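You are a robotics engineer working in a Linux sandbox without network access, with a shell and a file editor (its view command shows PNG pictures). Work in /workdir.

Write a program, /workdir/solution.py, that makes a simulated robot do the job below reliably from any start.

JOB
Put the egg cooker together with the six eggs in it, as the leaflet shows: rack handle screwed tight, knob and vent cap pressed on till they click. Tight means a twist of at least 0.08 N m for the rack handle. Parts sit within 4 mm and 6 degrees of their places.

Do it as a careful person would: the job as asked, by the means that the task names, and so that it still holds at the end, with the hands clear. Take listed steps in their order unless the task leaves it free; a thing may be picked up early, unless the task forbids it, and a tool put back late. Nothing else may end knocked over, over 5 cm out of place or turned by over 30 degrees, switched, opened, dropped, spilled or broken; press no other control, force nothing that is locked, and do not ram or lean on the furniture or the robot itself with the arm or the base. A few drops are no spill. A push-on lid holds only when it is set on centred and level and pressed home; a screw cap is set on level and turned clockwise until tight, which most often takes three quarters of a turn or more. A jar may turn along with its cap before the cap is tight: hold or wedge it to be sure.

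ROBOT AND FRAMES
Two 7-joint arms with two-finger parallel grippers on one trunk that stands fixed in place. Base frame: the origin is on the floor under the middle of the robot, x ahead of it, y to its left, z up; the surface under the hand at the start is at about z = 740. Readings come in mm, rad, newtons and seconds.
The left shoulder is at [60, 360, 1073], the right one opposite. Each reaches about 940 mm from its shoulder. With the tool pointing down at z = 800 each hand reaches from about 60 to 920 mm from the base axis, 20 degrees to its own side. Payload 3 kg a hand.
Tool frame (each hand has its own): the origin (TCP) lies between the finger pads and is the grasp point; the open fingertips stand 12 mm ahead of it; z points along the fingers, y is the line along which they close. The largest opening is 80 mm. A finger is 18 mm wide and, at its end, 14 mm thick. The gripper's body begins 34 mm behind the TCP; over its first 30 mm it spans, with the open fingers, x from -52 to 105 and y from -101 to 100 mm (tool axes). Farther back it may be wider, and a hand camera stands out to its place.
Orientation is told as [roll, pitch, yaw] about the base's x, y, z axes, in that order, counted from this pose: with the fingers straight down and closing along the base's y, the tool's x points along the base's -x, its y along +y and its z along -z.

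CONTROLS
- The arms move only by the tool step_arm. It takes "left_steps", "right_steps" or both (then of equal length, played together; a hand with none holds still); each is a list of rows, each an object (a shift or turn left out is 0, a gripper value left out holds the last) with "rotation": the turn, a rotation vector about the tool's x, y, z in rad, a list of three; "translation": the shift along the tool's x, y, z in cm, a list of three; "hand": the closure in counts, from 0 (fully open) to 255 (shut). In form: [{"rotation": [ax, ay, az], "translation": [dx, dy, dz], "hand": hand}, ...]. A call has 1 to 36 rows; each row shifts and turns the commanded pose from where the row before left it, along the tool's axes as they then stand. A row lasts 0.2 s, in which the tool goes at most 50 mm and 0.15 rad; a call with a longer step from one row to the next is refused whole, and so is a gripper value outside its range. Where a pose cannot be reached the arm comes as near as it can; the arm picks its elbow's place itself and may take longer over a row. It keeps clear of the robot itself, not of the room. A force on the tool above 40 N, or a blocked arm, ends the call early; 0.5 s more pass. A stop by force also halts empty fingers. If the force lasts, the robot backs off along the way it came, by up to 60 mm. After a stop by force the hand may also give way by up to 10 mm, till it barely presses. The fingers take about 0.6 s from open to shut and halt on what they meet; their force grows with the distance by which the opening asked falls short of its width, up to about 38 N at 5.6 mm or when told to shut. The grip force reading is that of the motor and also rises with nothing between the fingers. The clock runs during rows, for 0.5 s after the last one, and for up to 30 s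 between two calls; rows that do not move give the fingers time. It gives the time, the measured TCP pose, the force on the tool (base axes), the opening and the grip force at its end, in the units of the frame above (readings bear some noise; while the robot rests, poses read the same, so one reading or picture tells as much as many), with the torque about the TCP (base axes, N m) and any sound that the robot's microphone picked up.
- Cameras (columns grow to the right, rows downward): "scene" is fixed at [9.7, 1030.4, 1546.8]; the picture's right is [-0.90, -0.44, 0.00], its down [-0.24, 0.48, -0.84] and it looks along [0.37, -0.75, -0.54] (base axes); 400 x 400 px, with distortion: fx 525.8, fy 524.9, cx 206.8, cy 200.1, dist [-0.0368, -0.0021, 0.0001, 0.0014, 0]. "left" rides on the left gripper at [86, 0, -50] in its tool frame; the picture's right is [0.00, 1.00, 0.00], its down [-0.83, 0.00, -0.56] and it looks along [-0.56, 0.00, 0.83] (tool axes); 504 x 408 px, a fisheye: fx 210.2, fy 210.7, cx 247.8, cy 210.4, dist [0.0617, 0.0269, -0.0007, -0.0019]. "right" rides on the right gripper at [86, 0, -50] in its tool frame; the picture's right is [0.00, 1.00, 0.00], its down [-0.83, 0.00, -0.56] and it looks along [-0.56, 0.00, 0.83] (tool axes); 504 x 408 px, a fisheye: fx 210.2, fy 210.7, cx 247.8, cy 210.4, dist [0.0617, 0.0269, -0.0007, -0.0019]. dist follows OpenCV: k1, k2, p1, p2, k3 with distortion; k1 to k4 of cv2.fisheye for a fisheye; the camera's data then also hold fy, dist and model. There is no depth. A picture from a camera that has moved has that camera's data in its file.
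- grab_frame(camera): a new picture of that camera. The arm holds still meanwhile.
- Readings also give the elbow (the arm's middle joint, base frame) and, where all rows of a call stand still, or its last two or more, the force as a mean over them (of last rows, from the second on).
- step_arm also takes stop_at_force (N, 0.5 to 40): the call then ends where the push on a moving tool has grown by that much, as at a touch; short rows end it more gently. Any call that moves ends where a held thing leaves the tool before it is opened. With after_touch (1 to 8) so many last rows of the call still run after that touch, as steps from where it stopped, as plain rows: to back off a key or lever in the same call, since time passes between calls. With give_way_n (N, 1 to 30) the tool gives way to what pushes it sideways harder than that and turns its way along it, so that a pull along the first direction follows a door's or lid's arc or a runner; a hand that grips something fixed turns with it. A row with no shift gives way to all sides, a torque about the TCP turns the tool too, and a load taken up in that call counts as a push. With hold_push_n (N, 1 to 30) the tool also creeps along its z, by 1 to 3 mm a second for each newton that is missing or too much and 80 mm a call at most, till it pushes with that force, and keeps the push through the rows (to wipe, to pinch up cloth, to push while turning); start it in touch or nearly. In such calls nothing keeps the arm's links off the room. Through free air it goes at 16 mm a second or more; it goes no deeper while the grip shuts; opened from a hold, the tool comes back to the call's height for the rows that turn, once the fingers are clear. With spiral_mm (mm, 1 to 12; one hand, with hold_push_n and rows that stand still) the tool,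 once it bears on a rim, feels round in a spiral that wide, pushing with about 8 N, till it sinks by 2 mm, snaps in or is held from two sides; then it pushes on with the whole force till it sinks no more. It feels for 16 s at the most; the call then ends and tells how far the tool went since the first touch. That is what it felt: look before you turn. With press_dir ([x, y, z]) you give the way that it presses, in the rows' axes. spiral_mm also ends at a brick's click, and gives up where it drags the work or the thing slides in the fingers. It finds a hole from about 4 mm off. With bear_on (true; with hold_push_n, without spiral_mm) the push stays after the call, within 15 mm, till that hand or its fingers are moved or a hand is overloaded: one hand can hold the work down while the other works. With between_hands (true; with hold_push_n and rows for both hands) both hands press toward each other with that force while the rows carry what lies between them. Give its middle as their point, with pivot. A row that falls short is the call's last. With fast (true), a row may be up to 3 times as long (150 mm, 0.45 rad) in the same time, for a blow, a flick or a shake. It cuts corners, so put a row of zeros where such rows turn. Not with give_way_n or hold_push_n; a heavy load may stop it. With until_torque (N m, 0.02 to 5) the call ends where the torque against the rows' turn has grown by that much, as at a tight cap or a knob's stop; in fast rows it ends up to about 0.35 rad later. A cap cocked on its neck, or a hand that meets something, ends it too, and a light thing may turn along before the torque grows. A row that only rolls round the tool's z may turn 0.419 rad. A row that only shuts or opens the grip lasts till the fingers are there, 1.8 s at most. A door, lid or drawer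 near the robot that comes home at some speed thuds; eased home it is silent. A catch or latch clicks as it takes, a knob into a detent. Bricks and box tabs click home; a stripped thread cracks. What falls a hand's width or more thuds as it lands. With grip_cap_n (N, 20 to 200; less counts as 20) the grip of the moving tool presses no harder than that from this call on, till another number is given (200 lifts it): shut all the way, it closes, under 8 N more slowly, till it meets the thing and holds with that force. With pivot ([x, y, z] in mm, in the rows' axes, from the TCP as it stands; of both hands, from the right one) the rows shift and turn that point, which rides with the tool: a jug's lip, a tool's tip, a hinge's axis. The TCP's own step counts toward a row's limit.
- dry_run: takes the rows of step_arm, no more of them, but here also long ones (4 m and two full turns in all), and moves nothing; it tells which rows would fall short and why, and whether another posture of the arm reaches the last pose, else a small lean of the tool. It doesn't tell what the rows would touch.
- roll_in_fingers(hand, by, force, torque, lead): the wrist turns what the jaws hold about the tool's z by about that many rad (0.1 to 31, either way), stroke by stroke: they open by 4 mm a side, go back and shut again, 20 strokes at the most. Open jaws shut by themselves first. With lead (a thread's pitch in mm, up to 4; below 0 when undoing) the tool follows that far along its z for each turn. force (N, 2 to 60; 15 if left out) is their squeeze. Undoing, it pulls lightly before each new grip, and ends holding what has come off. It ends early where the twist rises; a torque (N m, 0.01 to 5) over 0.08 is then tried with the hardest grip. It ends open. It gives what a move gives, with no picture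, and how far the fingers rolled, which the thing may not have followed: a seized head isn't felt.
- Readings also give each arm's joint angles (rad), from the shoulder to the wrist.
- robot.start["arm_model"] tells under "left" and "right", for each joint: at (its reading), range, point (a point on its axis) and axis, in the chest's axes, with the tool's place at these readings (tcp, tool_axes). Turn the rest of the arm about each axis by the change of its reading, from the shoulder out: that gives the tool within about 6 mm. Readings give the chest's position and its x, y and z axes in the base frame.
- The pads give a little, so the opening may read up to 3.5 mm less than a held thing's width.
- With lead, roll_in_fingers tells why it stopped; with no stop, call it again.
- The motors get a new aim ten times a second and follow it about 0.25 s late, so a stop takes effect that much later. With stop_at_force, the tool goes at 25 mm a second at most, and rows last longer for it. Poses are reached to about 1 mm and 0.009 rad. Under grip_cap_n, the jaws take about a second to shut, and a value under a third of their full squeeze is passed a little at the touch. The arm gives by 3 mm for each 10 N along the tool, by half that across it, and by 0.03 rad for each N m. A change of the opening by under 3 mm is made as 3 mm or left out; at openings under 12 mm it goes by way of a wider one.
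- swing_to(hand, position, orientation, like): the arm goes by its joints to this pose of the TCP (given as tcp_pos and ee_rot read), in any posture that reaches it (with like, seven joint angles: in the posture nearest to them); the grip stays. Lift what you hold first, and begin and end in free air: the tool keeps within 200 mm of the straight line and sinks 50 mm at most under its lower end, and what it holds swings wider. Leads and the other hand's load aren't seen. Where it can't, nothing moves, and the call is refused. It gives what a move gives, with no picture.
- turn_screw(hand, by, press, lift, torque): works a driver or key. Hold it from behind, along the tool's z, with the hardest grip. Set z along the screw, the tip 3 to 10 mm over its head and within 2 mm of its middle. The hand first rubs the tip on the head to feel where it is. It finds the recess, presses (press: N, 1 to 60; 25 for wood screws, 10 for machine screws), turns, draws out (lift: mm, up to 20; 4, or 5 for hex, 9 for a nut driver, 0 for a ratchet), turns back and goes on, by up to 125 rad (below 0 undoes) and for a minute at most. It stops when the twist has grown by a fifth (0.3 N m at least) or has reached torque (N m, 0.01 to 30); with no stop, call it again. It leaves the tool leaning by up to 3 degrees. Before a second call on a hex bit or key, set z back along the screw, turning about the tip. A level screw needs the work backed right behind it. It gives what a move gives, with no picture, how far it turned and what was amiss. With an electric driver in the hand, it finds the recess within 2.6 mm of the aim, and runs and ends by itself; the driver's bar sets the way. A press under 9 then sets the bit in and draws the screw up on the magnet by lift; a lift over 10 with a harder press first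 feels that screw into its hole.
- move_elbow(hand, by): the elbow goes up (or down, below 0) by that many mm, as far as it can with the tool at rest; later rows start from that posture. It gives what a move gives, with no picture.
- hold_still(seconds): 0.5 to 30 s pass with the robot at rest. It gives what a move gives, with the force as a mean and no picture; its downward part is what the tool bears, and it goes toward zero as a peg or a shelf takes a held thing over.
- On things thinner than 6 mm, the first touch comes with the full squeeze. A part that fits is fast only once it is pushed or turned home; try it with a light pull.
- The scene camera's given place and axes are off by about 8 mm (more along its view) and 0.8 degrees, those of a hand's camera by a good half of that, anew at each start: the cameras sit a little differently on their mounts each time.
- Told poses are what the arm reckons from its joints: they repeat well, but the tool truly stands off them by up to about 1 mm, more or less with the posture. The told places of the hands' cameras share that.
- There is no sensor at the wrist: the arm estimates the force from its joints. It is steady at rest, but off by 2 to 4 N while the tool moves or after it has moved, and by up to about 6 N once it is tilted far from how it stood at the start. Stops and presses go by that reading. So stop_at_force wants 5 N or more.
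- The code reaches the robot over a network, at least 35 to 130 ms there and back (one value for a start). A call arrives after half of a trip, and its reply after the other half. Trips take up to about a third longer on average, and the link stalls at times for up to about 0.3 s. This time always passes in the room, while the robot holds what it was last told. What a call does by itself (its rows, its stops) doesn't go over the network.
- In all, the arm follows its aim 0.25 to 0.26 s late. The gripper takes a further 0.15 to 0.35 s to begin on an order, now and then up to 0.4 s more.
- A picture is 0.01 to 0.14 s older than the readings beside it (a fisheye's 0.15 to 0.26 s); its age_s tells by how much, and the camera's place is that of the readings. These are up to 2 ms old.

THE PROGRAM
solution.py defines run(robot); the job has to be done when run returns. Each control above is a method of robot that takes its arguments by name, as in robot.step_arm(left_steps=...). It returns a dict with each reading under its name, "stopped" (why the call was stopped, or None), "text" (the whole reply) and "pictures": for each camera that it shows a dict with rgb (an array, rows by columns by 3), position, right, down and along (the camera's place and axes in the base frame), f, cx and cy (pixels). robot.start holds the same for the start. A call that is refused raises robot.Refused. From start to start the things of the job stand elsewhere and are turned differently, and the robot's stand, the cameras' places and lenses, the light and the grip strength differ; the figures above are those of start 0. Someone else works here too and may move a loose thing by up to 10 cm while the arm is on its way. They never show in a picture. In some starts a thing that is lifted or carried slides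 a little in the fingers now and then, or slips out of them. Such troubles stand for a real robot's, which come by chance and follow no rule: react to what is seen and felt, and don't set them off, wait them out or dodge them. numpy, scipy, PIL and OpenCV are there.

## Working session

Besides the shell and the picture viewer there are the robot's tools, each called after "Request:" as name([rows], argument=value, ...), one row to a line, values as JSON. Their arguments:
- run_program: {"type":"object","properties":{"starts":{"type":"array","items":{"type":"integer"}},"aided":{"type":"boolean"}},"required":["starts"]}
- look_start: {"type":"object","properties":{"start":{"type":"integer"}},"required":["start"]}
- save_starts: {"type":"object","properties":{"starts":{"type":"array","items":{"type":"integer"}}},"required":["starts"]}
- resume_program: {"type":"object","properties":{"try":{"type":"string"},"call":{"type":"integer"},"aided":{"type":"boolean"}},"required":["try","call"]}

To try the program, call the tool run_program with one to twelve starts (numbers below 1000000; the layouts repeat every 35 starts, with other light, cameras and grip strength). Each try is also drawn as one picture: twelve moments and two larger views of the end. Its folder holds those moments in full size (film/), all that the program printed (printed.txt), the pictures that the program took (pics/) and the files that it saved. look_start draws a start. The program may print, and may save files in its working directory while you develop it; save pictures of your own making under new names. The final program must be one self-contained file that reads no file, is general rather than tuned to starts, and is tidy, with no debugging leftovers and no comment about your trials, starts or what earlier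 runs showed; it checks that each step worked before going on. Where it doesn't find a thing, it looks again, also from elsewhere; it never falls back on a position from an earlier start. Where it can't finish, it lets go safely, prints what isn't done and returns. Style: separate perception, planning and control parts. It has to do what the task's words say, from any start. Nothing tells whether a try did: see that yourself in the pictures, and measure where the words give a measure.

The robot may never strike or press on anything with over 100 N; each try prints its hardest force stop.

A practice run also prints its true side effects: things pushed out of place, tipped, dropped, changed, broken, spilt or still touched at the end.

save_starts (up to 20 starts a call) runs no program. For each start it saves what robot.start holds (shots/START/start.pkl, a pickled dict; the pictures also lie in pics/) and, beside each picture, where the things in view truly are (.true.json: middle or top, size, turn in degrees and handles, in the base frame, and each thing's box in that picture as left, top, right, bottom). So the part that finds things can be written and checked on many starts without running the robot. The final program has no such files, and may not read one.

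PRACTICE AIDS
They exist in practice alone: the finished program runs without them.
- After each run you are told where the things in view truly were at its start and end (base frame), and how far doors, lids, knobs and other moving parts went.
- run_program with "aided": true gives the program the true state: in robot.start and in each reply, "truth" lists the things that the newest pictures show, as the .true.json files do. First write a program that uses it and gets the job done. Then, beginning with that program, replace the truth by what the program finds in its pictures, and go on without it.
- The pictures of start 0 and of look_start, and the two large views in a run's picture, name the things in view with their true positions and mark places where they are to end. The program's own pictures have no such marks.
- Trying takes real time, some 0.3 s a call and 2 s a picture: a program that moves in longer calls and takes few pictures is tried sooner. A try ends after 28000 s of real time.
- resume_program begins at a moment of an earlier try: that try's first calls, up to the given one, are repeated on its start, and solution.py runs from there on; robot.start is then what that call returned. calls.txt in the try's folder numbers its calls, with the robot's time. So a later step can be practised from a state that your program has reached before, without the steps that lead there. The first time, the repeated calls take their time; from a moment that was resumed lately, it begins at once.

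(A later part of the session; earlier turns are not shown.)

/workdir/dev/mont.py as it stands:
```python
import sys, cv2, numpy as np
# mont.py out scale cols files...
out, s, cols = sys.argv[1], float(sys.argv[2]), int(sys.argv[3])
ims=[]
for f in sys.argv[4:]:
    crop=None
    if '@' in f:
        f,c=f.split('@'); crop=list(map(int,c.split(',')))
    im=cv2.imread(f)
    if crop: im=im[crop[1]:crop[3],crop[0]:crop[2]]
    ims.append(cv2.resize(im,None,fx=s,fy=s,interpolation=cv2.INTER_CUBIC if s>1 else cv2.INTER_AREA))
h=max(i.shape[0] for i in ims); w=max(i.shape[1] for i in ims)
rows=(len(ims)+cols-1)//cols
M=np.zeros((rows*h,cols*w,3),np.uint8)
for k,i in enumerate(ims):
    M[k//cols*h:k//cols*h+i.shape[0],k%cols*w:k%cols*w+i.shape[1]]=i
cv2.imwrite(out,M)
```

View /workdir/v/a.png

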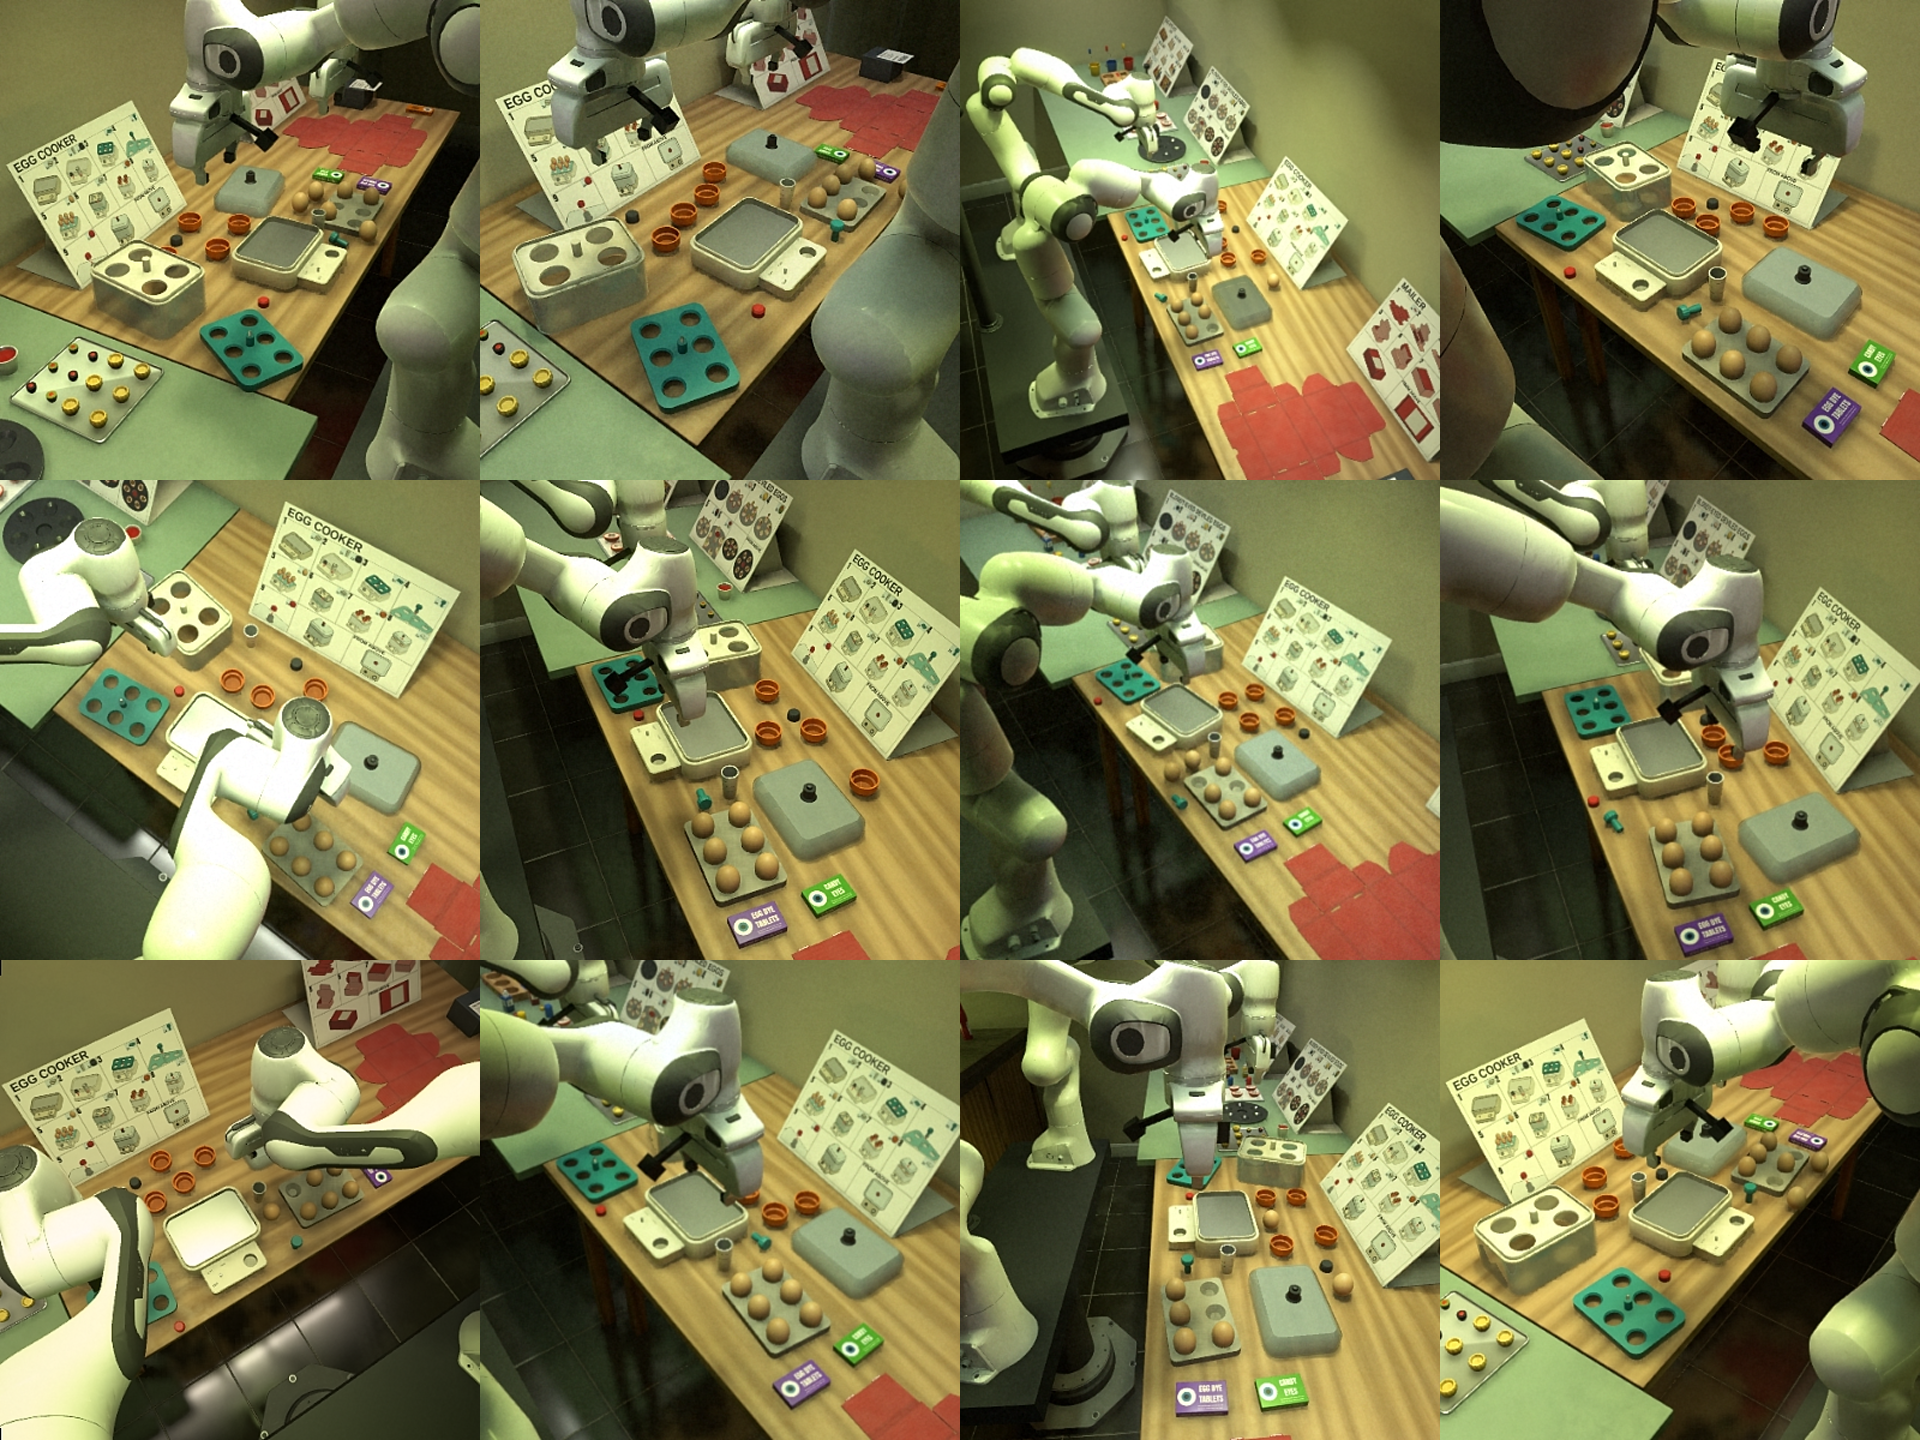

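View /workdir/v/b.png

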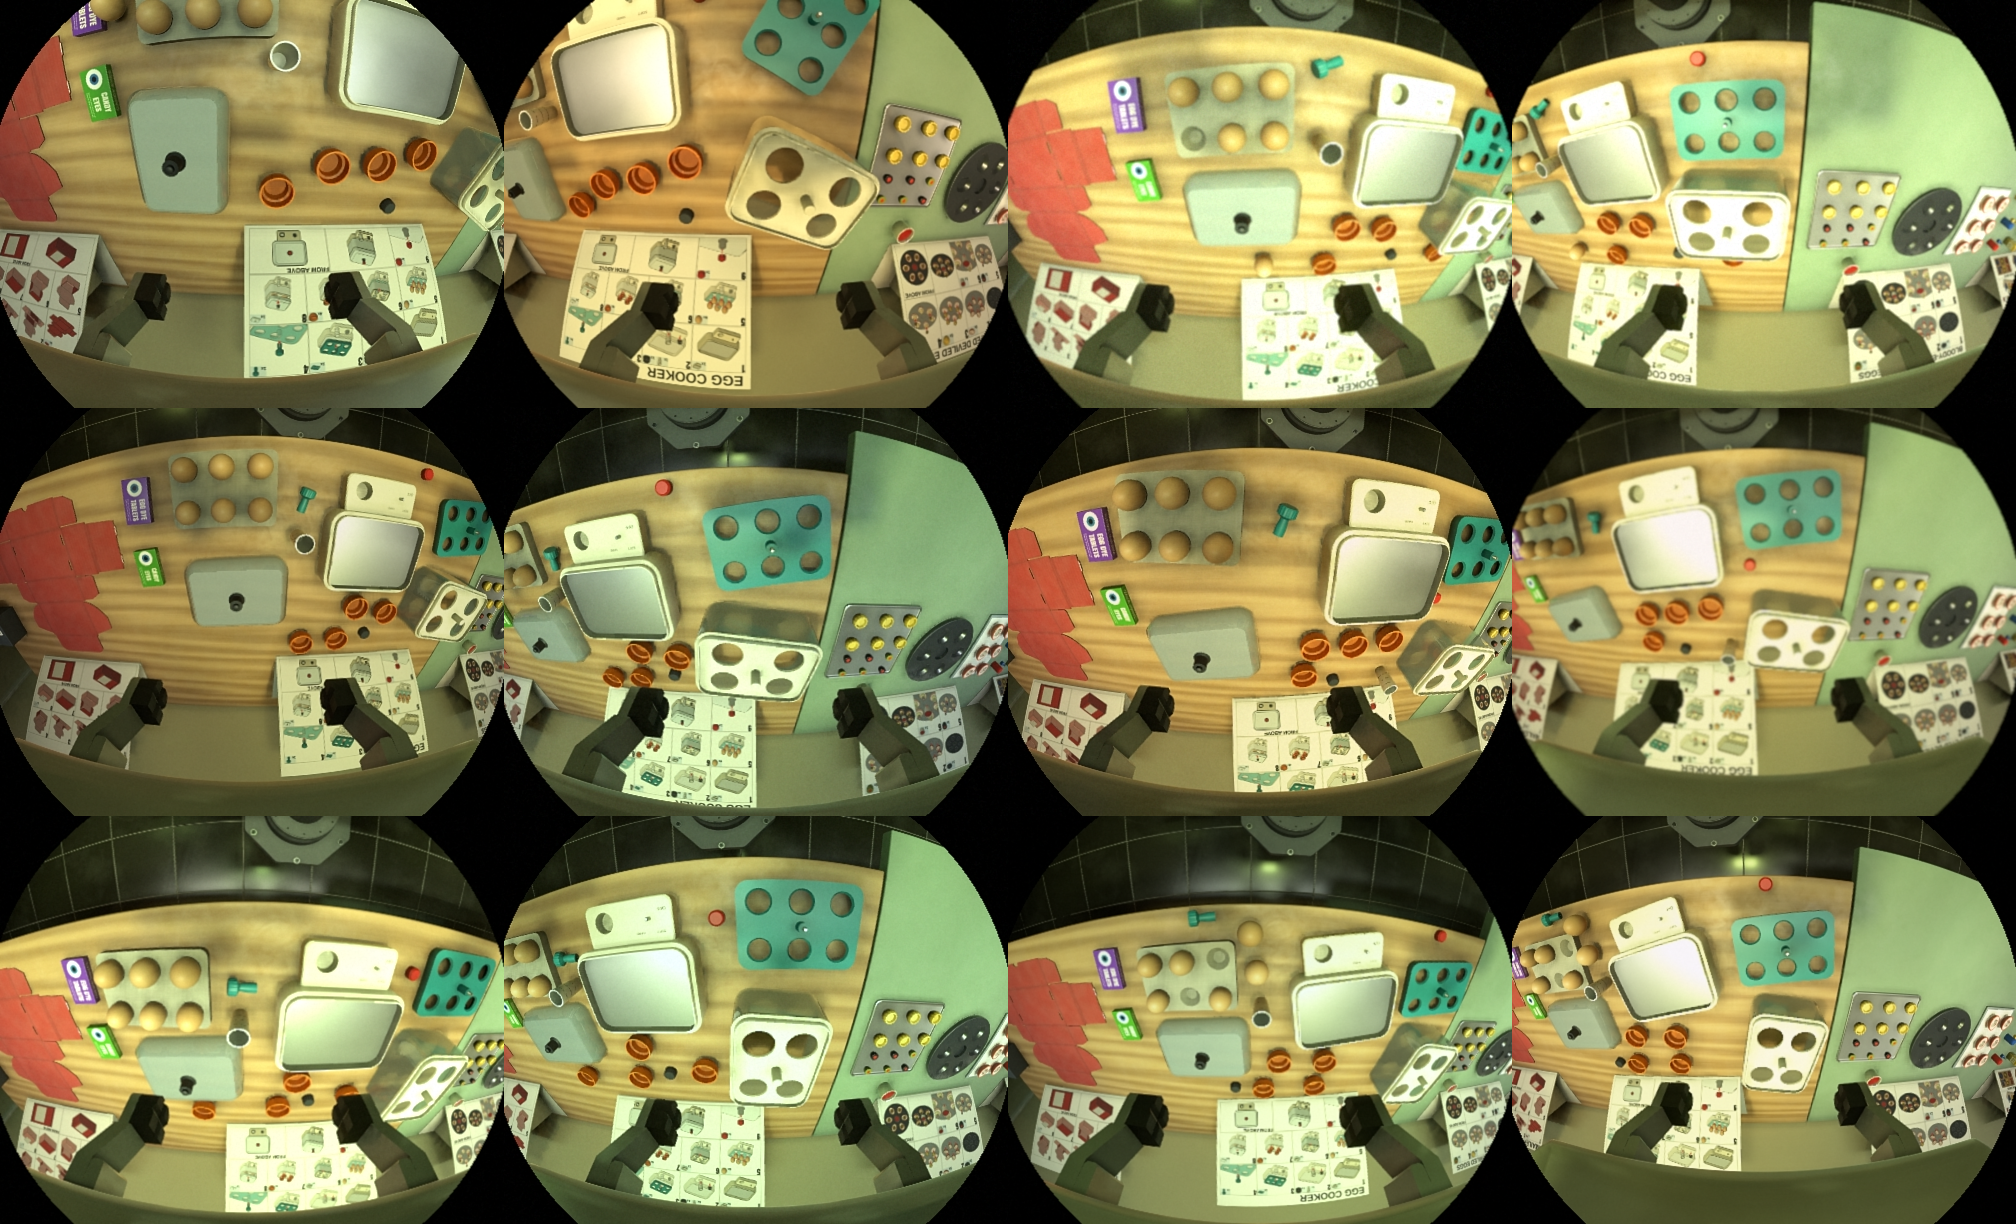

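Request:
save_starts(starts=[12,13,14,15,16,17,18,19,20,21,22,23])

```text
shots/12: start.pkl, pics/000_scene.true.json, pics/000_right.true.json, pics/000_left.true.json
shots/13: start.pkl, pics/000_scene.true.json, pics/000_right.true.json, pics/000_left.true.json
shots/14: start.pkl, pics/000_scene.true.json, pics/000_right.true.json, pics/000_left.true.json
shots/15: start.pkl, pics/000_scene.true.json, pics/000_right.true.json, pics/000_left.true.json
shots/16: start.pkl, pics/000_scene.true.json, pics/000_right.true.json, pics/000_left.true.json
shots/17: start.pkl, pics/000_scene.true.json, pics/000_right.true.json, pics/000_left.true.json
shots/18: start.pkl, pics/000_scene.true.json, pics/000_right.true.json, pics/000_left.true.json
shots/19: start.pkl, pics/000_scene.true.json, pics/000_right.true.json, pics/000_left.true.json
shots/20: start.pkl, pics/000_scene.true.json, pics/000_right.true.json, pics/000_left.true.json
shots/21: start.pkl, pics/000_scene.true.json, pics/000_right.true.json, pics/000_left.true.json
shots/22: start.pkl, pics/000_scene.true.json, pics/000_right.true.json, pics/000_left.true.json
shots/23: start.pkl, pics/000_scene.true.json, pics/000_right.true.json, pics/000_left.true.json
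```

```bash
cd /workdir; cat > dev/tab.py <<'E'
import json,pickle,sys
for i in map(int,sys.argv[1:]):
    T={}
    for c in ['scene','left','right']:
        for t in json.load(open(f'shots/{i}/pics/000_{c}.true.json'))['things']:
            T[(t['name'],tuple(t['centre']))]=t
    s=pickle.load(open(f'shots/{i}/start.pkl','rb'))
    print('==',i,'L',s['left_tcp_pos'],s['left_ee_rot'],'R',s['right_tcp_pos'],s['right_ee_rot'], s['chest position'])
    by={}
    for t in T.values(): by.setdefault(t['name'],[]).append(t)
    o=[]
    for n,l in sorted(by.items()):
        o.append(n.split()[-1]+':'+' '.join('(%d,%d,%d|%d%s)'%(*t['centre'],t['yaw'],'' if not t['tilt'] else ' t%d'%t['tilt']) for t in l))
    print('   '+'  '.join(o))
E
python3 dev/tab.py $(seq 0 23); python3 - <<'E'
import json,glob,collections
S=collections.defaultdict(set)
for f in glob.glob('/workdir/shots/*/pics/*.true.json'):
    for t in json.load(open(f))['things']:
        S[t['name']].add((tuple(t['size']),tuple(t['foot_top_z']),tuple(sorted(set(t)-{'name','centre','size','yaw','tilt','foot_top_z','box'}))))
for k,v in S.items(): print(k,v)
E
```

```text
== 0 L [487.5, 199.1, 1089.7] [0.0, 0.0, 0.0] R [450.0, -258.6, 1060.2] [0.0, 0.0, 0.0] [0.0, 0.1, 1073.2]
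   lid:(675,-305,778|-81)  base:(447,-60,768|-90)  rack:(400,242,765|-32)  egg:(523,-288,768|-126) (440,-270,772|-90) (325,-234,768|74) (510,-363,768|-99) (368,-394,772|-90) (440,-394,772|-90)  cup:(699,73,756|172) (611,-12,756|-67) (619,-133,756|-97) (731,-86,756|23)  handle:(379,-185,752|109 t78)  tier:(647,210,799|172)  beaker:(441,-202,773|-85)
== 1 L [531.0, 292.1, 1034.1] [0.0, 0.002, -0.002] R [563.8, -130.0, 1013.1] [0.002, -0.004, -0.005] [-0.0, 0.2, 1072.9]
   lid:(585,-231,778|-3)  base:(397,91,768|-90)  rack:(357,372,765|-30)  egg:(318,-119,772|-90) (390,-119,772|-90) (359,-309,768|-91) (390,-181,772|-90) (247,-286,768|109) (390,-243,772|-90)  cup:(565,182,756|-99) (592,96,756|-95) (646,-79,756|-179) (600,8,756|152)  handle:(307,-52,762|-104)  tier:(597,366,799|67)  beaker:(450,-87,773|-85)
== 2 L [497.0, 349.1, 1058.6] [0.0, 0.0, 0.0] R [506.2, -201.1, 1030.4] [0.0, 0.0, 0.0] [0.0, 0.1, 1072.8]
   lid:(637,-222,778|-88)  base:(497,61,768|-86)  rack:(469,297,765|-90)  egg:(425,-176,772|-87) (497,-172,772|-87) (428,-237,772|-87) (500,-234,772|-87) (431,-299,772|-87) (776,-180,768|-151)  cup:(770,286,756|-110) (684,77,756|-175) (677,-15,756|-92) (786,-40,756|-5)  handle:(393,-98,752|116 t79)  tier:(635,293,799|-92)  beaker:(510,-95,773|-80)
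== 3 L [507.7, 233.5, 1022.8] [0.0, 0.0, 0.0] R [572.8, -252.2, 1094.6] [0.0, 0.0, 0.0] [0.1, -0.0, 1072.9]
   lid:(687,-272,778|-88)  base:(555,-4,768|-89)  rack:(504,262,765|-81)  egg:(449,-229,772|-90) (521,-229,772|-90) (449,-291,772|-90) (521,-291,772|-90) (449,-353,772|-90) (521,-353,772|-90)  cup:(729,81,756|9) (716,-5,756|-91) (808,-33,756|108) (817,-122,756|89)  handle:(502,-148,752|-16 t79)  tier:(696,241,799|-99)  beaker:(571,-155,773|28)
== 4 L [502.6, 128.4, 1094.7] [0.0, -0.002, 0.0] R [486.5, -249.5, 1004.9] [0.0, 0.0, 0.0] [-0.1, -0.1, 1073.0]
   lid:(668,-345,778|-83)  base:(481,-42,768|-87)  rack:(449,189,765|-82)  egg:(403,-291,772|-95) (475,-298,772|-95) (397,-353,772|-95) (469,-360,772|-95) (391,-415,772|-95) (463,-422,772|-95)  cup:(649,24,756|-103) (659,-56,756|-87) (663,-135,756|-91) (746,-144,756|-32)  handle:(441,-207,752|-19 t79)  tier:(700,205,799|81)  beaker:(763,57,773|2)
== 5 L [540.3, 128.4, 1023.1] [0.0, 0.0, 0.0] R [469.9, -207.0, 1000.7] [0.0, 0.0, 0.002] [-0.1, 0.0, 1072.9]
   lid:(687,-322,778|-88)  base:(547,-59,768|-90)  rack:(489,195,765|-88)  egg:(483,-296,772|-93) (555,-299,772|-93) (480,-358,772|-93) (552,-361,772|-93) (477,-420,772|-93) (549,-423,772|-93)  cup:(775,24,756|-113) (711,-109,756|46) (820,-314,756|71) (806,-139,756|-88)  handle:(514,-218,752|83 t79)  tier:(700,164,799|-4)  beaker:(570,-222,773|-93)
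== 6 L [572.9, 209.0, 1084.2] [0.0, -0.002, 0.0] R [510.7, -158.9, 1074.8] [0.0, -0.002, 0.0] [-0.0, -0.2, 1073.2]
   lid:(737,-272,778|-88)  base:(590,10,768|-80)  rack:(573,253,765|-83)  egg:(489,-167,768|63) (605,-222,772|-89) (534,-285,772|-89) (555,-156,768|179) (535,-347,772|-89) (607,-346,772|-89)  cup:(859,-2,756|125) (771,7,756|-95) (770,-102,756|-66) (867,-135,756|-1)  handle:(462,-247,752|155 t78)  tier:(777,251,799|-8)  beaker:(627,-147,773|-90)
== 7 L [594.3, 255.9, 1036.5] [0.0, 0.0, 0.0] R [582.8, -264.1, 1039.6] [0.0, 0.002, 0.0] [-0.1, 0.1, 1072.9]
   lid:(743,-276,778|6)  base:(548,40,768|-90)  rack:(500,272,765|89)  egg:(508,-185,772|-98) (579,-196,772|-98) (499,-247,772|-98) (571,-257,772|-98) (490,-308,772|-98) (562,-318,772|-98)  cup:(821,-45,756|-40) (796,111,756|1) (716,60,756|-10) (723,-19,756|-176)  handle:(430,-108,752|-76 t79)  tier:(722,301,799|-91)  beaker:(640,-115,773|-74)
== 8 L [606.8, 272.7, 1043.6] [0.0, 0.0, 0.0] R [639.0, -128.0, 991.1] [0.0, 0.0, 0.0] [0.1, -0.0, 1072.9]
   lid:(776,-234,778|-92)  base:(584,44,768|-91)  rack:(567,287,765|-95)  egg:(533,-183,772|-94) (581,-104,768|-87) (530,-245,772|-94) (601,-249,772|-94) (526,-306,772|-94) (597,-311,772|-94)  cup:(756,128,756|-92) (767,40,756|-90) (806,-42,756|112) (854,63,756|126)  handle:(482,-111,762|-103)  tier:(739,295,799|-86)  beaker:(638,-103,773|-96)
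== 9 L [565.6, 301.4, 1070.6] [0.0, 0.0, 0.0] R [493.2, -212.0, 1092.6] [0.0, -0.003, 0.002] [0.1, -0.2, 1073.2]
   lid:(817,-228,778|-88)  base:(597,41,768|-90)  rack:(529,308,765|-87)  egg:(580,-186,772|-96) (652,-193,772|-96) (574,-248,772|-96) (646,-254,772|-96) (568,-309,772|-96) (640,-316,772|-96)  cup:(780,122,756|-89) (761,29,756|-85) (766,-62,756|-87) (847,-74,756|-98)  handle:(698,-98,752|90 t79)  tier:(793,291,799|161)  beaker:(598,-107,773|115)
== 10 L [640.5, 233.2, 1055.5] [0.0, 0.001, 0.0] R [447.7, -282.5, 1069.1] [0.0, 0.0, 0.0] [0.1, 0.1, 1073.0]
   lid:(638,-335,778|-89)  base:(497,-59,768|-90)  rack:(471,229,765|-115)  egg:(403,-285,772|-83) (654,-63,768|-63) (411,-347,772|-83) (760,-295,768|8) (418,-408,772|-83) (490,-399,772|-83)  cup:(663,45,756|-116) (753,44,756|85) (660,-156,756|-92) (781,-127,756|31)  handle:(431,-206,762|-96)  tier:(713,209,799|161)  beaker:(521,-209,773|-82)
== 11 L [501.6, 193.7, 1047.4] [0.0, 0.0, -0.002] R [592.3, -164.1, 1006.7] [0.0, 0.0, 0.0] [-0.0, 0.0, 1073.0]
   lid:(687,-222,778|-88)  base:(548,40,768|-90)  rack:(509,314,765|-11)  egg:(399,-146,768|-13) (544,-179,772|-86) (477,-246,772|-86) (549,-241,772|-86) (416,-304,768|-173) (553,-302,772|-86)  cup:(727,113,756|-92) (836,-210,756|-157) (817,48,756|-81) (836,-90,756|-89)  handle:(495,-105,762|-94)  tier:(753,292,799|-101)  beaker:(698,35,773|178)
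== 12 L [502.3, 230.6, 1037.0] [0.0, 0.0, 0.0] R [559.0, -176.1, 1039.7] [0.0, 0.0, 0.0] [0.0, 0.0, 1072.8]
   lid:(672,-244,778|-9)  base:(498,40,768|-90)  rack:(482,299,765|-93)  egg:(413,-166,772|-84) (666,-71,768|26) (420,-228,772|-84) (491,-221,772|-84) (426,-290,772|-84) (497,-282,772|-84)  cup:(667,130,756|-90) (768,-102,756|180) (673,14,756|165) (786,-5,756|27)  handle:(407,-95,762|-90)  tier:(657,280,799|-92)  beaker:(589,-99,773|-177)
== 13 L [606.9, 200.6, 1023.6] [0.0, 0.0, 0.0] R [506.4, -291.2, 1004.8] [0.0, 0.0, 0.0] [0.1, -0.0, 1072.9]
   lid:(714,-374,778|-89)  base:(547,-109,768|-90)  rack:(492,155,765|-91)  egg:(457,-326,772|-96) (529,-333,772|-96) (451,-388,772|-96) (523,-395,772|-96) (445,-450,772|-96) (517,-457,772|-96)  cup:(725,-7,756|-107) (706,-91,756|-90) (732,-202,756|-80) (812,-93,756|-90)  handle:(525,-255,752|158 t79)  tier:(720,144,799|13)  beaker:(591,-256,773|-87)
== 14 L [642.1, 211.5, 1056.6] [0.0, 0.0, 0.0] R [609.0, -242.7, 1024.2] [0.0, 0.002, -0.001] [-0.1, -0.0, 1073.0]
   lid:(637,-272,778|-88)  base:(503,-6,768|-90)  rack:(523,286,765|179)  egg:(375,-237,768|-86) (498,-248,772|-94) (422,-305,772|-94) (758,-181,768|-173) (417,-367,772|-94) (772,-283,768|-31)  cup:(718,71,756|-88) (668,-20,756|-75) (667,-100,756|-90) (767,-36,756|-84)  handle:(455,-157,752|-81 t79)  tier:(714,241,799|-87)  beaker:(530,-176,773|-87)
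== 15 L [597.4, 151.0, 1027.5] [0.0, 0.0, 0.0] R [527.3, -349.7, 1071.6] [-0.002, 0.0, 0.002] [0.1, 0.1, 1073.0]
   lid:(762,-383,778|-79)  base:(547,-109,768|-90)  rack:(556,151,765|-97)  egg:(475,-351,772|-85) (547,-345,772|-85) (480,-413,772|-85) (552,-407,772|-85) (401,-468,768|66) (557,-469,772|-85)  cup:(723,-26,756|-92) (738,-103,756|-87) (704,-210,756|-89) (821,-199,756|-86)  handle:(438,-251,752|151 t79)  tier:(774,144,799|85)  beaker:(534,-251,773|-19)
== 16 L [583.7, 199.2, 1051.6] [0.0, 0.0, -0.002] R [599.6, -304.3, 1022.5] [0.0, 0.0, 0.0] [-0.1, 0.0, 1072.9]
   lid:(579,-360,778|-91)  base:(447,-110,768|-90)  rack:(381,139,765|-87)  egg:(376,-334,772|-99) (447,-346,772|-99) (366,-396,772|-99) (437,-407,772|-99) (356,-457,772|-99) (428,-468,772|-99)  cup:(701,-192,756|-163) (655,-100,756|-122) (712,-301,756|-171) (725,85,756|98)  handle:(434,-248,752|175 t79)  tier:(585,146,799|-88)  beaker:(317,-264,773|-156)
== 17 L [554.1, 388.4, 1053.6] [0.0, 0.0, 0.0] R [582.1, -213.1, 1053.8] [0.0, -0.002, 0.0] [0.2, -0.0, 1073.0]
   lid:(634,-230,778|-91)  base:(494,51,768|-90)  rack:(457,290,765|-87)  egg:(434,-188,772|-92) (506,-191,772|-92) (432,-250,772|-92) (499,-112,768|-11) (348,-297,768|152) (501,-315,772|-92)  cup:(759,313,756|-100) (661,-70,756|105) (777,-189,756|-173) (672,59,756|76)  handle:(404,-107,762|-98)  tier:(625,280,799|-89)  beaker:(772,-82,773|20)
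== 18 L [511.2, 268.6, 1057.0] [0.0, 0.0, 0.0] R [540.6, -161.0, 1090.2] [0.0, 0.002, -0.002] [-0.1, -0.0, 1073.0]
   lid:(713,-242,778|105)  base:(553,54,768|-87)  rack:(500,299,765|-88)  egg:(458,-177,772|-86) (530,-173,772|-86) (437,-100,768|87) (534,-234,772|-86) (466,-301,772|-86) (538,-296,772|-86)  cup:(733,130,756|103) (711,-17,756|-90) (806,14,756|-74) (836,-72,756|-6)  handle:(525,-91,752|27 t79)  tier:(740,304,799|15)  beaker:(590,-90,773|-92)
== 19 L [598.8, 143.9, 1067.8] [0.0, -0.002, -0.002] R [580.5, -380.1, 1097.9] [0.0, 0.0, 0.0] [-0.0, 0.1, 1073.0]
   lid:(644,-269,778|-65)  base:(427,-7,768|-94)  rack:(395,244,765|-171)  egg:(368,-220,772|-90) (440,-220,772|-90) (368,-282,772|-90) (440,-282,772|-90) (368,-344,772|-90) (465,-431,761|5 t87)  cup:(719,262,756|-91) (604,89,756|-87) (602,-36,756|-82) (702,-85,756|-32)  handle:(318,-160,752|-89 t79)  tier:(592,240,799|-92)  beaker:(482,-162,773|-90)
== 20 L [492.7, 188.6, 1093.2] [0.0, 0.002, 0.0] R [501.4, -210.4, 1038.2] [0.0, 0.0, 0.0] [0.0, 0.1, 1073.0]
   lid:(702,-280,778|-83)  base:(547,-10,768|-90)  rack:(498,311,765|72)  egg:(483,-216,772|-90) (555,-216,772|-90) (483,-278,772|-90) (555,-278,772|-90) (483,-340,772|-90) (555,-340,772|-90)  cup:(715,66,756|-166) (726,-15,756|-96) (712,-94,756|-97) (810,-63,756|-103)  handle:(452,-155,762|-89)  tier:(755,243,799|-108)  beaker:(533,160,773|8)
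== 21 L [461.4, 275.5, 1006.5] [0.0, -0.002, 0.0] R [526.3, -131.1, 1060.1] [0.0, 0.0, -0.002] [0.1, 0.1, 1073.0]
   lid:(541,-196,778|93)  base:(403,39,768|-91)  rack:(351,293,765|178)  egg:(288,-117,768|24) (409,-187,772|-93) (334,-245,772|-93) (406,-249,772|-93) (253,-280,768|-53) (403,-311,772|-93)  cup:(564,124,756|11) (682,-102,756|125) (567,-50,756|-90) (685,233,756|87)  handle:(379,-110,752|-137 t79)  tier:(542,290,799|-92)  beaker:(432,-112,773|-90)
== 22 L [637.0, 122.0, 1099.1] [0.0, 0.0, -0.002] R [478.8, -264.7, 1092.5] [0.0, 0.0, 0.0] [0.1, 0.1, 1073.0]
   lid:(737,-322,778|-88)  base:(611,-54,768|-90)  rack:(525,217,765|-89)  egg:(535,-276,772|-102) (606,-291,772|-102) (522,-337,772|-102) (593,-352,772|-102) (509,-397,772|-102) (580,-412,772|-102)  cup:(790,42,756|-94) (767,-60,756|-90) (814,-146,756|100) (883,-275,756|104)  handle:(568,-196,752|159 t78)  tier:(738,214,799|89)  beaker:(844,-39,773|-166)
== 23 L [520.6, 312.6, 1030.7] [0.0, 0.0, 0.0] R [586.0, -138.9, 1088.9] [0.0, 0.004, -0.002] [0.1, 0.1, 1073.0]
   lid:(634,-223,778|-88)  base:(504,48,768|-94)  rack:(457,290,765|-87)  egg:(673,64,768|156) (505,-184,772|-95) (428,-240,772|-95) (500,-246,772|-95) (347,-296,768|-118) (495,-308,772|-95)  cup:(677,157,756|-96) (766,163,756|73) (683,-68,756|-105) (781,-21,756|-82)  handle:(440,-103,752|-167 t78)  tier:(620,311,799|-90)  beaker:(795,-97,773|75)
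egg cooker base {((208.0, 219.0, 56.0), (740.0, 796.0), ())}
egg rack {((184.0, 130.0, 51.0), (740.0, 791.0), ())}
fresh egg {((43.0, 43.0, 56.0), (744.0, 800.0), ()), ((43.0, 43.0, 56.0), (740.0, 796.0), ()), ((43.0, 43.0, 56.0), (734.0, 789.0), ())}
upper tier {((204.0, 150.0, 118.0), (740.0, 858.0), ())}
poaching cup {((57.0, 57.0, 32.0), (740.0, 772.0), ())}
cooker lid {((204.0, 150.0, 77.0), (740.0, 817.0), ())}
water beaker {((34.0, 32.0, 66.0), (740.0, 806.0), ())}
rack handle {((28.0, 28.0, 44.0), (734.0, 770.0), ()), ((28.0, 28.0, 44.0), (740.0, 784.0), ()), ((28.0, 28.0, 44.0), (729.0, 774.0), ())}
```

```bash
cd /workdir; cat > dev/xlib.py <<'E'
import numpy as np, pickle, time, os, math
from scipy.spatial.transform import Rotation as Rot
R0=np.diag([-1.,1.,-1.])
def rot_of(e): return Rot.from_euler('xyz',e).as_matrix()@R0
def down(yaw=0,pitch=0,roll=0): return rot_of([roll,pitch,yaw])
class X:
    def __init__(s,robot):
        s.r=robot; s.last=robot.start; s.shots=[]
    def pose(s,h):
        return np.array(s.last[h+'_tcp_pos']), rot_of(s.last[h+'_ee_rot'])
    def rows(s,p0,Ra,p1,Rb,step=45,ang=0.14,hand=None):
        rv=Rot.from_matrix(Ra.T@Rb).as_rotvec()
        n=max(1,int(math.ceil(max(np.linalg.norm(p1-p0)/step,np.linalg.norm(rv)/ang))))
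        out=[];R=Ra
        for i in range(n):
            row={'translation':list(map(float,R.T@(p1-p0)/n/10)),'rotation':list(map(float,rv/n))}
            if hand is not None: row['hand']=int(hand)
            out.append(row); R=R@Rot.from_rotvec(rv/n).as_matrix()
        return out
    def step(s,h,rows,**k):
        s.last=s.r.step_arm(**{h+'_steps':rows},**k); return s.last
    def go(s,h,p,R=None,step=45,hand=None,**k):
        p0,Ra=s.pose(h)
        if R is None: R=Ra
        rows=s.rows(p0,Ra,np.array(p,float),R,step,hand=hand)
        for i in range(0,len(rows),36):
            r=s.step(h,rows[i:i+36],**k)
            if r['stopped']: break
        q,Rq=s.pose(h)
        print('go',h,np.round(p,1),'err',np.round(q-p,1),round(np.linalg.norm(Rot.from_matrix(Rq.T@R).as_rotvec()),3),'F',r[h+'_ft_force'],r['stopped'],'t',r['time_s'])
        return r
    def shot(s,cam,tag=''):
        r=s.r.grab_frame(camera=cam); p=r['pictures'][cam]
        p=dict(p); p['tag']=tag; p['cam']=cam; p['truth']=r.get('truth')
        if cam!='scene': p['tcp']=s.last[cam+'_tcp_pos']; p['ee']=s.last[cam+'_ee_rot']
        s.shots.append(p); return r
    def save(s): pickle.dump(s.shots,open('shots.pkl','wb'))
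    def look(s,h,target,dist,elev,az,tag='',shot=True):
        # camera looks at target from dist; elev: deg below the horizontal; az: heading of the view
        R=down(np.radians(az),-np.radians(55.8-elev))
        al=R@np.array([-.5624,0,.8268])
        p=np.array(target)-al*dist-R@np.array([86,0,-50])
        s.go(h,p,R)
        if shot: return s.shot(h,tag)
E
cat > dev/e1.py <<'E'
def run(robot):
    x=X(robot)
    print(robot.start.keys())
    x.go('right',[450,-400,1100])
    r=x.go('left',[600,50,1080])
    print(r.keys()); print(r['text']); print(r['pictures'].keys())
    r=x.shot('left'); print(r.keys()); print(r['text'])
    x.go('left',[720,20,1020],down(0,0))
    x.shot('left')
    x.go('left',[720,20,1020],down(0,-0.3))
    x.shot('left')
    x.shot('scene')
    x.save()
E
cat dev/xlib.py dev/e1.py > solution.py
```

```text
(no output)
```

Request:
run_program(starts=[0], aided=true)

```text
start 0: the program ran to its end; ended at 6 s after 8 calls; force stops 0; side effects: none; picture: runs/003_start0/film.png
truly, at the start (base frame, mm): egg cooker base middle [447.0, -60.0, 768.0], turned -90.0 degrees; egg rack middle [400.0, 242.0, 765.0], turned -32.0 degrees; fresh egg middle [523.0, -288.0, 768.0], turned -126.0 degrees; fresh egg middle [440.0, -270.0, 772.0], turned -90.0 degrees; fresh egg middle [325.0, -234.0, 768.0], turned 74.0 degrees; fresh egg middle [510.0, -363.0, 768.0], turned -99.0 degrees; fresh egg middle [368.0, -394.0, 772.0], turned -90.0 degrees; fresh egg middle [440.0, -394.0, 772.0], turned -90.0 degrees; upper tier middle [647.0, 210.0, 799.0], turned 172.0 degrees; poaching cup middle [699.0, 73.0, 756.0], turned 172.0 degrees; poaching cup middle [611.0, -12.0, 756.0], turned -67.0 degrees; poaching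 cup middle [619.0, -133.0, 756.0], turned -97.0 degrees; poaching cup middle [731.0, -86.0, 756.0], turned 23.0 degrees; cooker lid middle [675.0, -305.0, 778.0], turned -81.0 degrees; water beaker middle [441.0, -202.0, 773.0], turned -85.0 degrees; rack handle middle [379.0, -185.0, 752.0], turned 109.0 degrees
truly, at the end (base frame, mm): egg cooker base middle [447.0, -60.0, 768.0], turned -90.0 degrees; egg rack middle [400.0, 242.0, 765.0], turned -32.0 degrees; fresh egg middle [523.0, -288.0, 768.0], turned -126.0 degrees; fresh egg middle [440.0, -270.0, 772.0], turned -90.0 degrees; fresh egg middle [325.0, -234.0, 768.0], turned 74.0 degrees; fresh egg middle [510.0, -363.0, 768.0], turned -99.0 degrees; fresh egg middle [368.0, -394.0, 772.0], turned -90.0 degrees; fresh egg middle [440.0, -394.0, 772.0], turned -90.0 degrees; upper tier middle [647.0, 210.0, 799.0], turned 172.0 degrees; poaching cup middle [699.0, 73.0, 756.0], turned 172.0 degrees; poaching cup middle [611.0, -12.0, 756.0], turned -67.0 degrees; poaching cup middle [619.0, -133.0, 756.0], turned -97.0 degrees; poaching cup middle [731.0, -86.0, 756.0], turned 23.0 degrees; cooker lid middle [675.0, -305.0, 778.0], turned -81.0 degrees; water beaker middle [441.0, -202.0, 773.0], turned -85.0 degrees; rack handle middle [379.0, -185.0, 752.0], turned 109.0 degrees
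dict_keys(['stopped', 'text', 'time_s', 'left_tcp_pos', 'left_ee_rot', 'left_ft_force', 'left_moment', 'left_width', 'left_gripper_force', 'left_joint angles', 'left_elbow', 'right_tcp_pos', 'right_ee_rot', 'right_ft_force', 'right_moment', 'right_width', 'right_gripper_force', 'right_joint angles', 'right_elbow', 'chest position', 'chest axes', 'truth', 'pictures', 'arm_model'])
go right [ 450 -400 1100] err [-0.3  0.3 -0.7] 0.002 F [-1.1, 0.7, 0.3] None t 1.5
go left [ 600   50 1080] err [-0.2 -0.1 -0.1] 0.004 F [-0.9, 0.5, -0.1] None t 3.0
dict_keys(['stopped', 'text', 'time_s', 'left_tcp_pos', 'left_ee_rot', 'left_ft_force', 'left_moment', 'left_width', 'left_gripper_force', 'left_joint angles', 'left_elbow', 'right_tcp_pos', 'right_ee_rot', 'right_ft_force', 'right_moment', 'right_width', 'right_gripper_force', 'right_joint angles', 'right_elbow', "left joints allow a turn about the tool's z of", 'chest position', 'chest axes', 'truth', 'pictures'])
time_s: 3.0
left_tcp_pos: [599.8, 49.9, 1079.9]
left_ee_rot: [0.002, 0.002, 0.0]
left_ft_force: [-0.9, 0.5, -0.1]
left_moment: [0.04, 0.29, -0.26]
left_width: 80.2
left_gripper_force: 0.0
left_joint angles: [0.29, 0.229, 0.255, 1.756, -0.063, 1.168, 0.564]
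left_elbow: [197.0, 297.0, 1363.3]
right_tcp_pos: [449.4, -399.6, 1099.6]
right_ee_rot: [0.0, 0.0, 0.0]
right_ft_force: [-2.3, -0.2, -0.6]
right_moment: [-0.06, -0.24, -0.06]
right_width: 80.2
right_gripper_force: 0.0
right_joint angles: [0.021, -0.508, -0.11, 2.499, -0.059, 1.147, -0.051]
right_elbow: [-22.1, -371.0, 1389.0]
left joints allow a turn about the tool's z of: [4.712, -1.571]
chest position: [-0.2, 0.3, 1073.2]
chest axes: [[1.0, 0.0, 0.0002], [0.0, 1.0, -0.0002], [-0.0002, 0.0002, 1.0]]
dict_keys([])
dict_keys(['stopped', 'text', 'taken', 'truth', 'pictures'])
taken
go left [ 720   20 1020] err [0.1 0.1 0.7] 0.002 F [-2.7, -0.4, -0.3] None t 4.5
go left [ 720   20 1020] err [-0.1 -0.3 -0.1] 0.005 F [-0.9, -0.7, 1.3] None t 5.7
```

```bash
cd /workdir; ls -R runs/003_start0; cat runs/003_start0/calls.txt; ls; ls pics
```

```text
runs/003_start0:
calls.txt
film
film.png
pics
printed.txt
shots.pkl
solution.py

runs/003_start0/film:
00_0s.png
01_0s.png
02_6s.png
03_6s.png
04_6s.png
05_6s.png
06_6s.png
07_6s.png
08_6s.png
09_6s.png
10_6s.png
11_6s.png

runs/003_start0/pics:
000_left.json
000_left.png
000_right.json
000_right.png
000_scene.json
000_scene.png
003_left.json
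003_left.png
005_left.json
005_left.png
008_left.json
008_left.png
009_scene.json
009_scene.png
1 1.5 s step_arm
2 3.0 s step_arm
3 3.1 s grab_frame
4 4.5 s step_arm
5 4.5 s grab_frame
6 5.7 s step_arm
7 5.7 s grab_frame
8 5.8 s grab_frame
dev
pics
runs
shots
solution.py
start0
v
```

View /workdir/runs/003_start0/film.png

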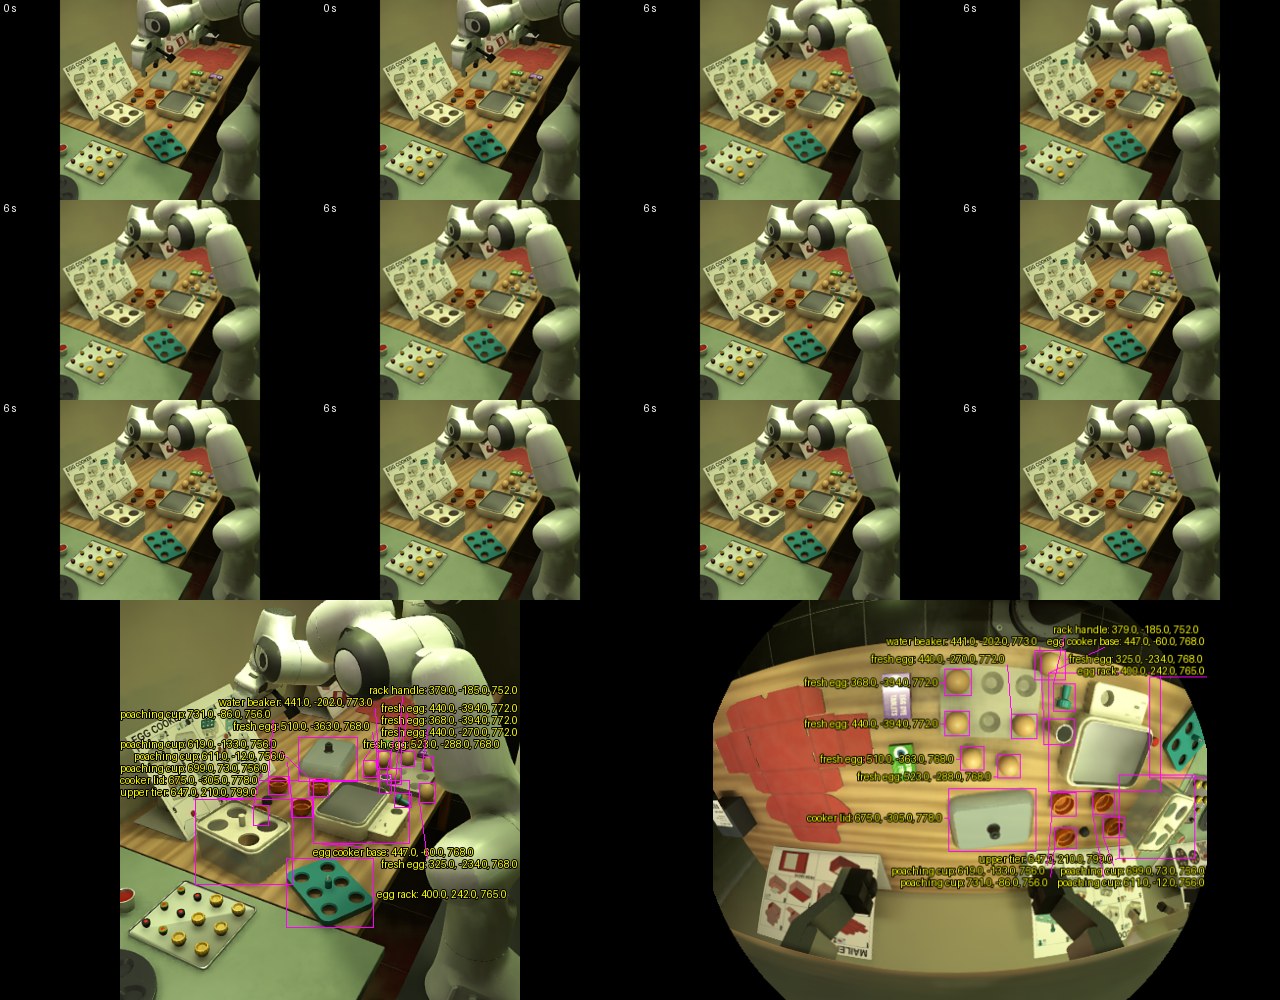

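```bash
cd /workdir; cat > dev/cam.py <<'E'
import numpy as np, cv2, pickle, json
class Cam:
    def __init__(s,p):
        s.pos=np.array(p['position'],float); R=np.array([p['right'],p['down'],p['along']],float)
        u,_,vt=np.linalg.svd(R); s.R=u@vt
        s.f=np.array([p['f'],p.get('fy',p['f'])]); s.c=np.array([p['cx'],p['cy']]); s.k=np.array(p['dist'],float); s.model=p['model']
        s.rgb=p.get('rgb'); s.p=p
    def proj(s,P):
        q=(np.asarray(P,float)-s.pos)@s.R.T
        if s.model=='fisheye':
            r=np.hypot(q[...,0],q[...,1])+1e-12; t=np.arctan2(r,q[...,2]); t2=t*t; k=s.k
            d=t*(1+t2*(k[0]+t2*(k[1]+t2*(k[2]+t2*k[3]))))
            return q[...,:2]*(d/r)[...,None]*s.f+s.c
        x=q[...,0]/q[...,2]; y=q[...,1]/q[...,2]; r2=x*x+y*y; k=s.k
        g=1+r2*(k[0]+r2*(k[1]+r2*k[4]))
        return np.stack([x*g+2*k[2]*x*y+k[3]*(r2+2*x*x), y*g+k[2]*(r2+2*y*y)+2*k[3]*x*y],-1)*s.f+s.c
    def ray(s,uv):
        m=(np.asarray(uv,float)-s.c)/s.f
        if s.model=='fisheye':
            d=np.linalg.norm(m,axis=-1)+1e-12; t=d.copy(); k=s.k
            for _ in range(12):
                t2=t*t; t=t-(t*(1+t2*(k[0]+t2*(k[1]+t2*(k[2]+t2*k[3]))))-d)/(1+t2*(3*k[0]+t2*(5*k[1]+t2*(7*k[2]+9*t2*k[3]))))
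            q=np.concatenate([m*(np.sin(t)/d)[...,None],np.cos(t)[...,None]],-1)
        else:
            n=cv2.undistortPoints(m.reshape(-1,1,2),np.eye(3),s.k).reshape(m.shape)
            q=np.concatenate([n,np.ones(n.shape[:-1]+(1,))],-1); q/=np.linalg.norm(q,axis=-1,keepdims=True)
        return q@s.R
    def onz(s,uv,z):
        r=s.ray(uv); return s.pos+r*((z-s.pos[2])/r[...,2])[...,None]
    def warp(s,o,ex,ey,w,h):
        j,i=np.meshgrid(np.arange(w),np.arange(h))
        P=np.array(o)+j[...,None]*np.array(ex)+i[...,None]*np.array(ey)
        uv=s.proj(P).astype(np.float32)
        return cv2.remap(s.rgb,uv[...,0],uv[...,1],cv2.INTER_CUBIC)
def tri(cams,uvs):
    A=np.zeros((3,3));b=np.zeros(3)
    for c,uv in zip(cams,uvs):
        r=c.ray(uv); M=np.eye(3)-np.outer(r,r); A+=M; b+=M@c.pos
    return np.linalg.solve(A,b)
def load(path):
    p=json.load(open(path+'.json')); p['rgb']=cv2.imread(path+'.png')[...,::-1].copy(); return Cam(p)
def shots(run): return [Cam(p) for p in pickle.load(open(run+'/shots.pkl','rb'))]
def save(f,im): cv2.imwrite(f,np.ascontiguousarray(im[...,::-1]))
E
python3 dev/mont.py v/a.png 1.5 2 runs/003_start0/pics/003_left.png runs/003_start0/pics/005_left.png runs/003_start0/pics/008_left.png
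```

```text
(no output)
```

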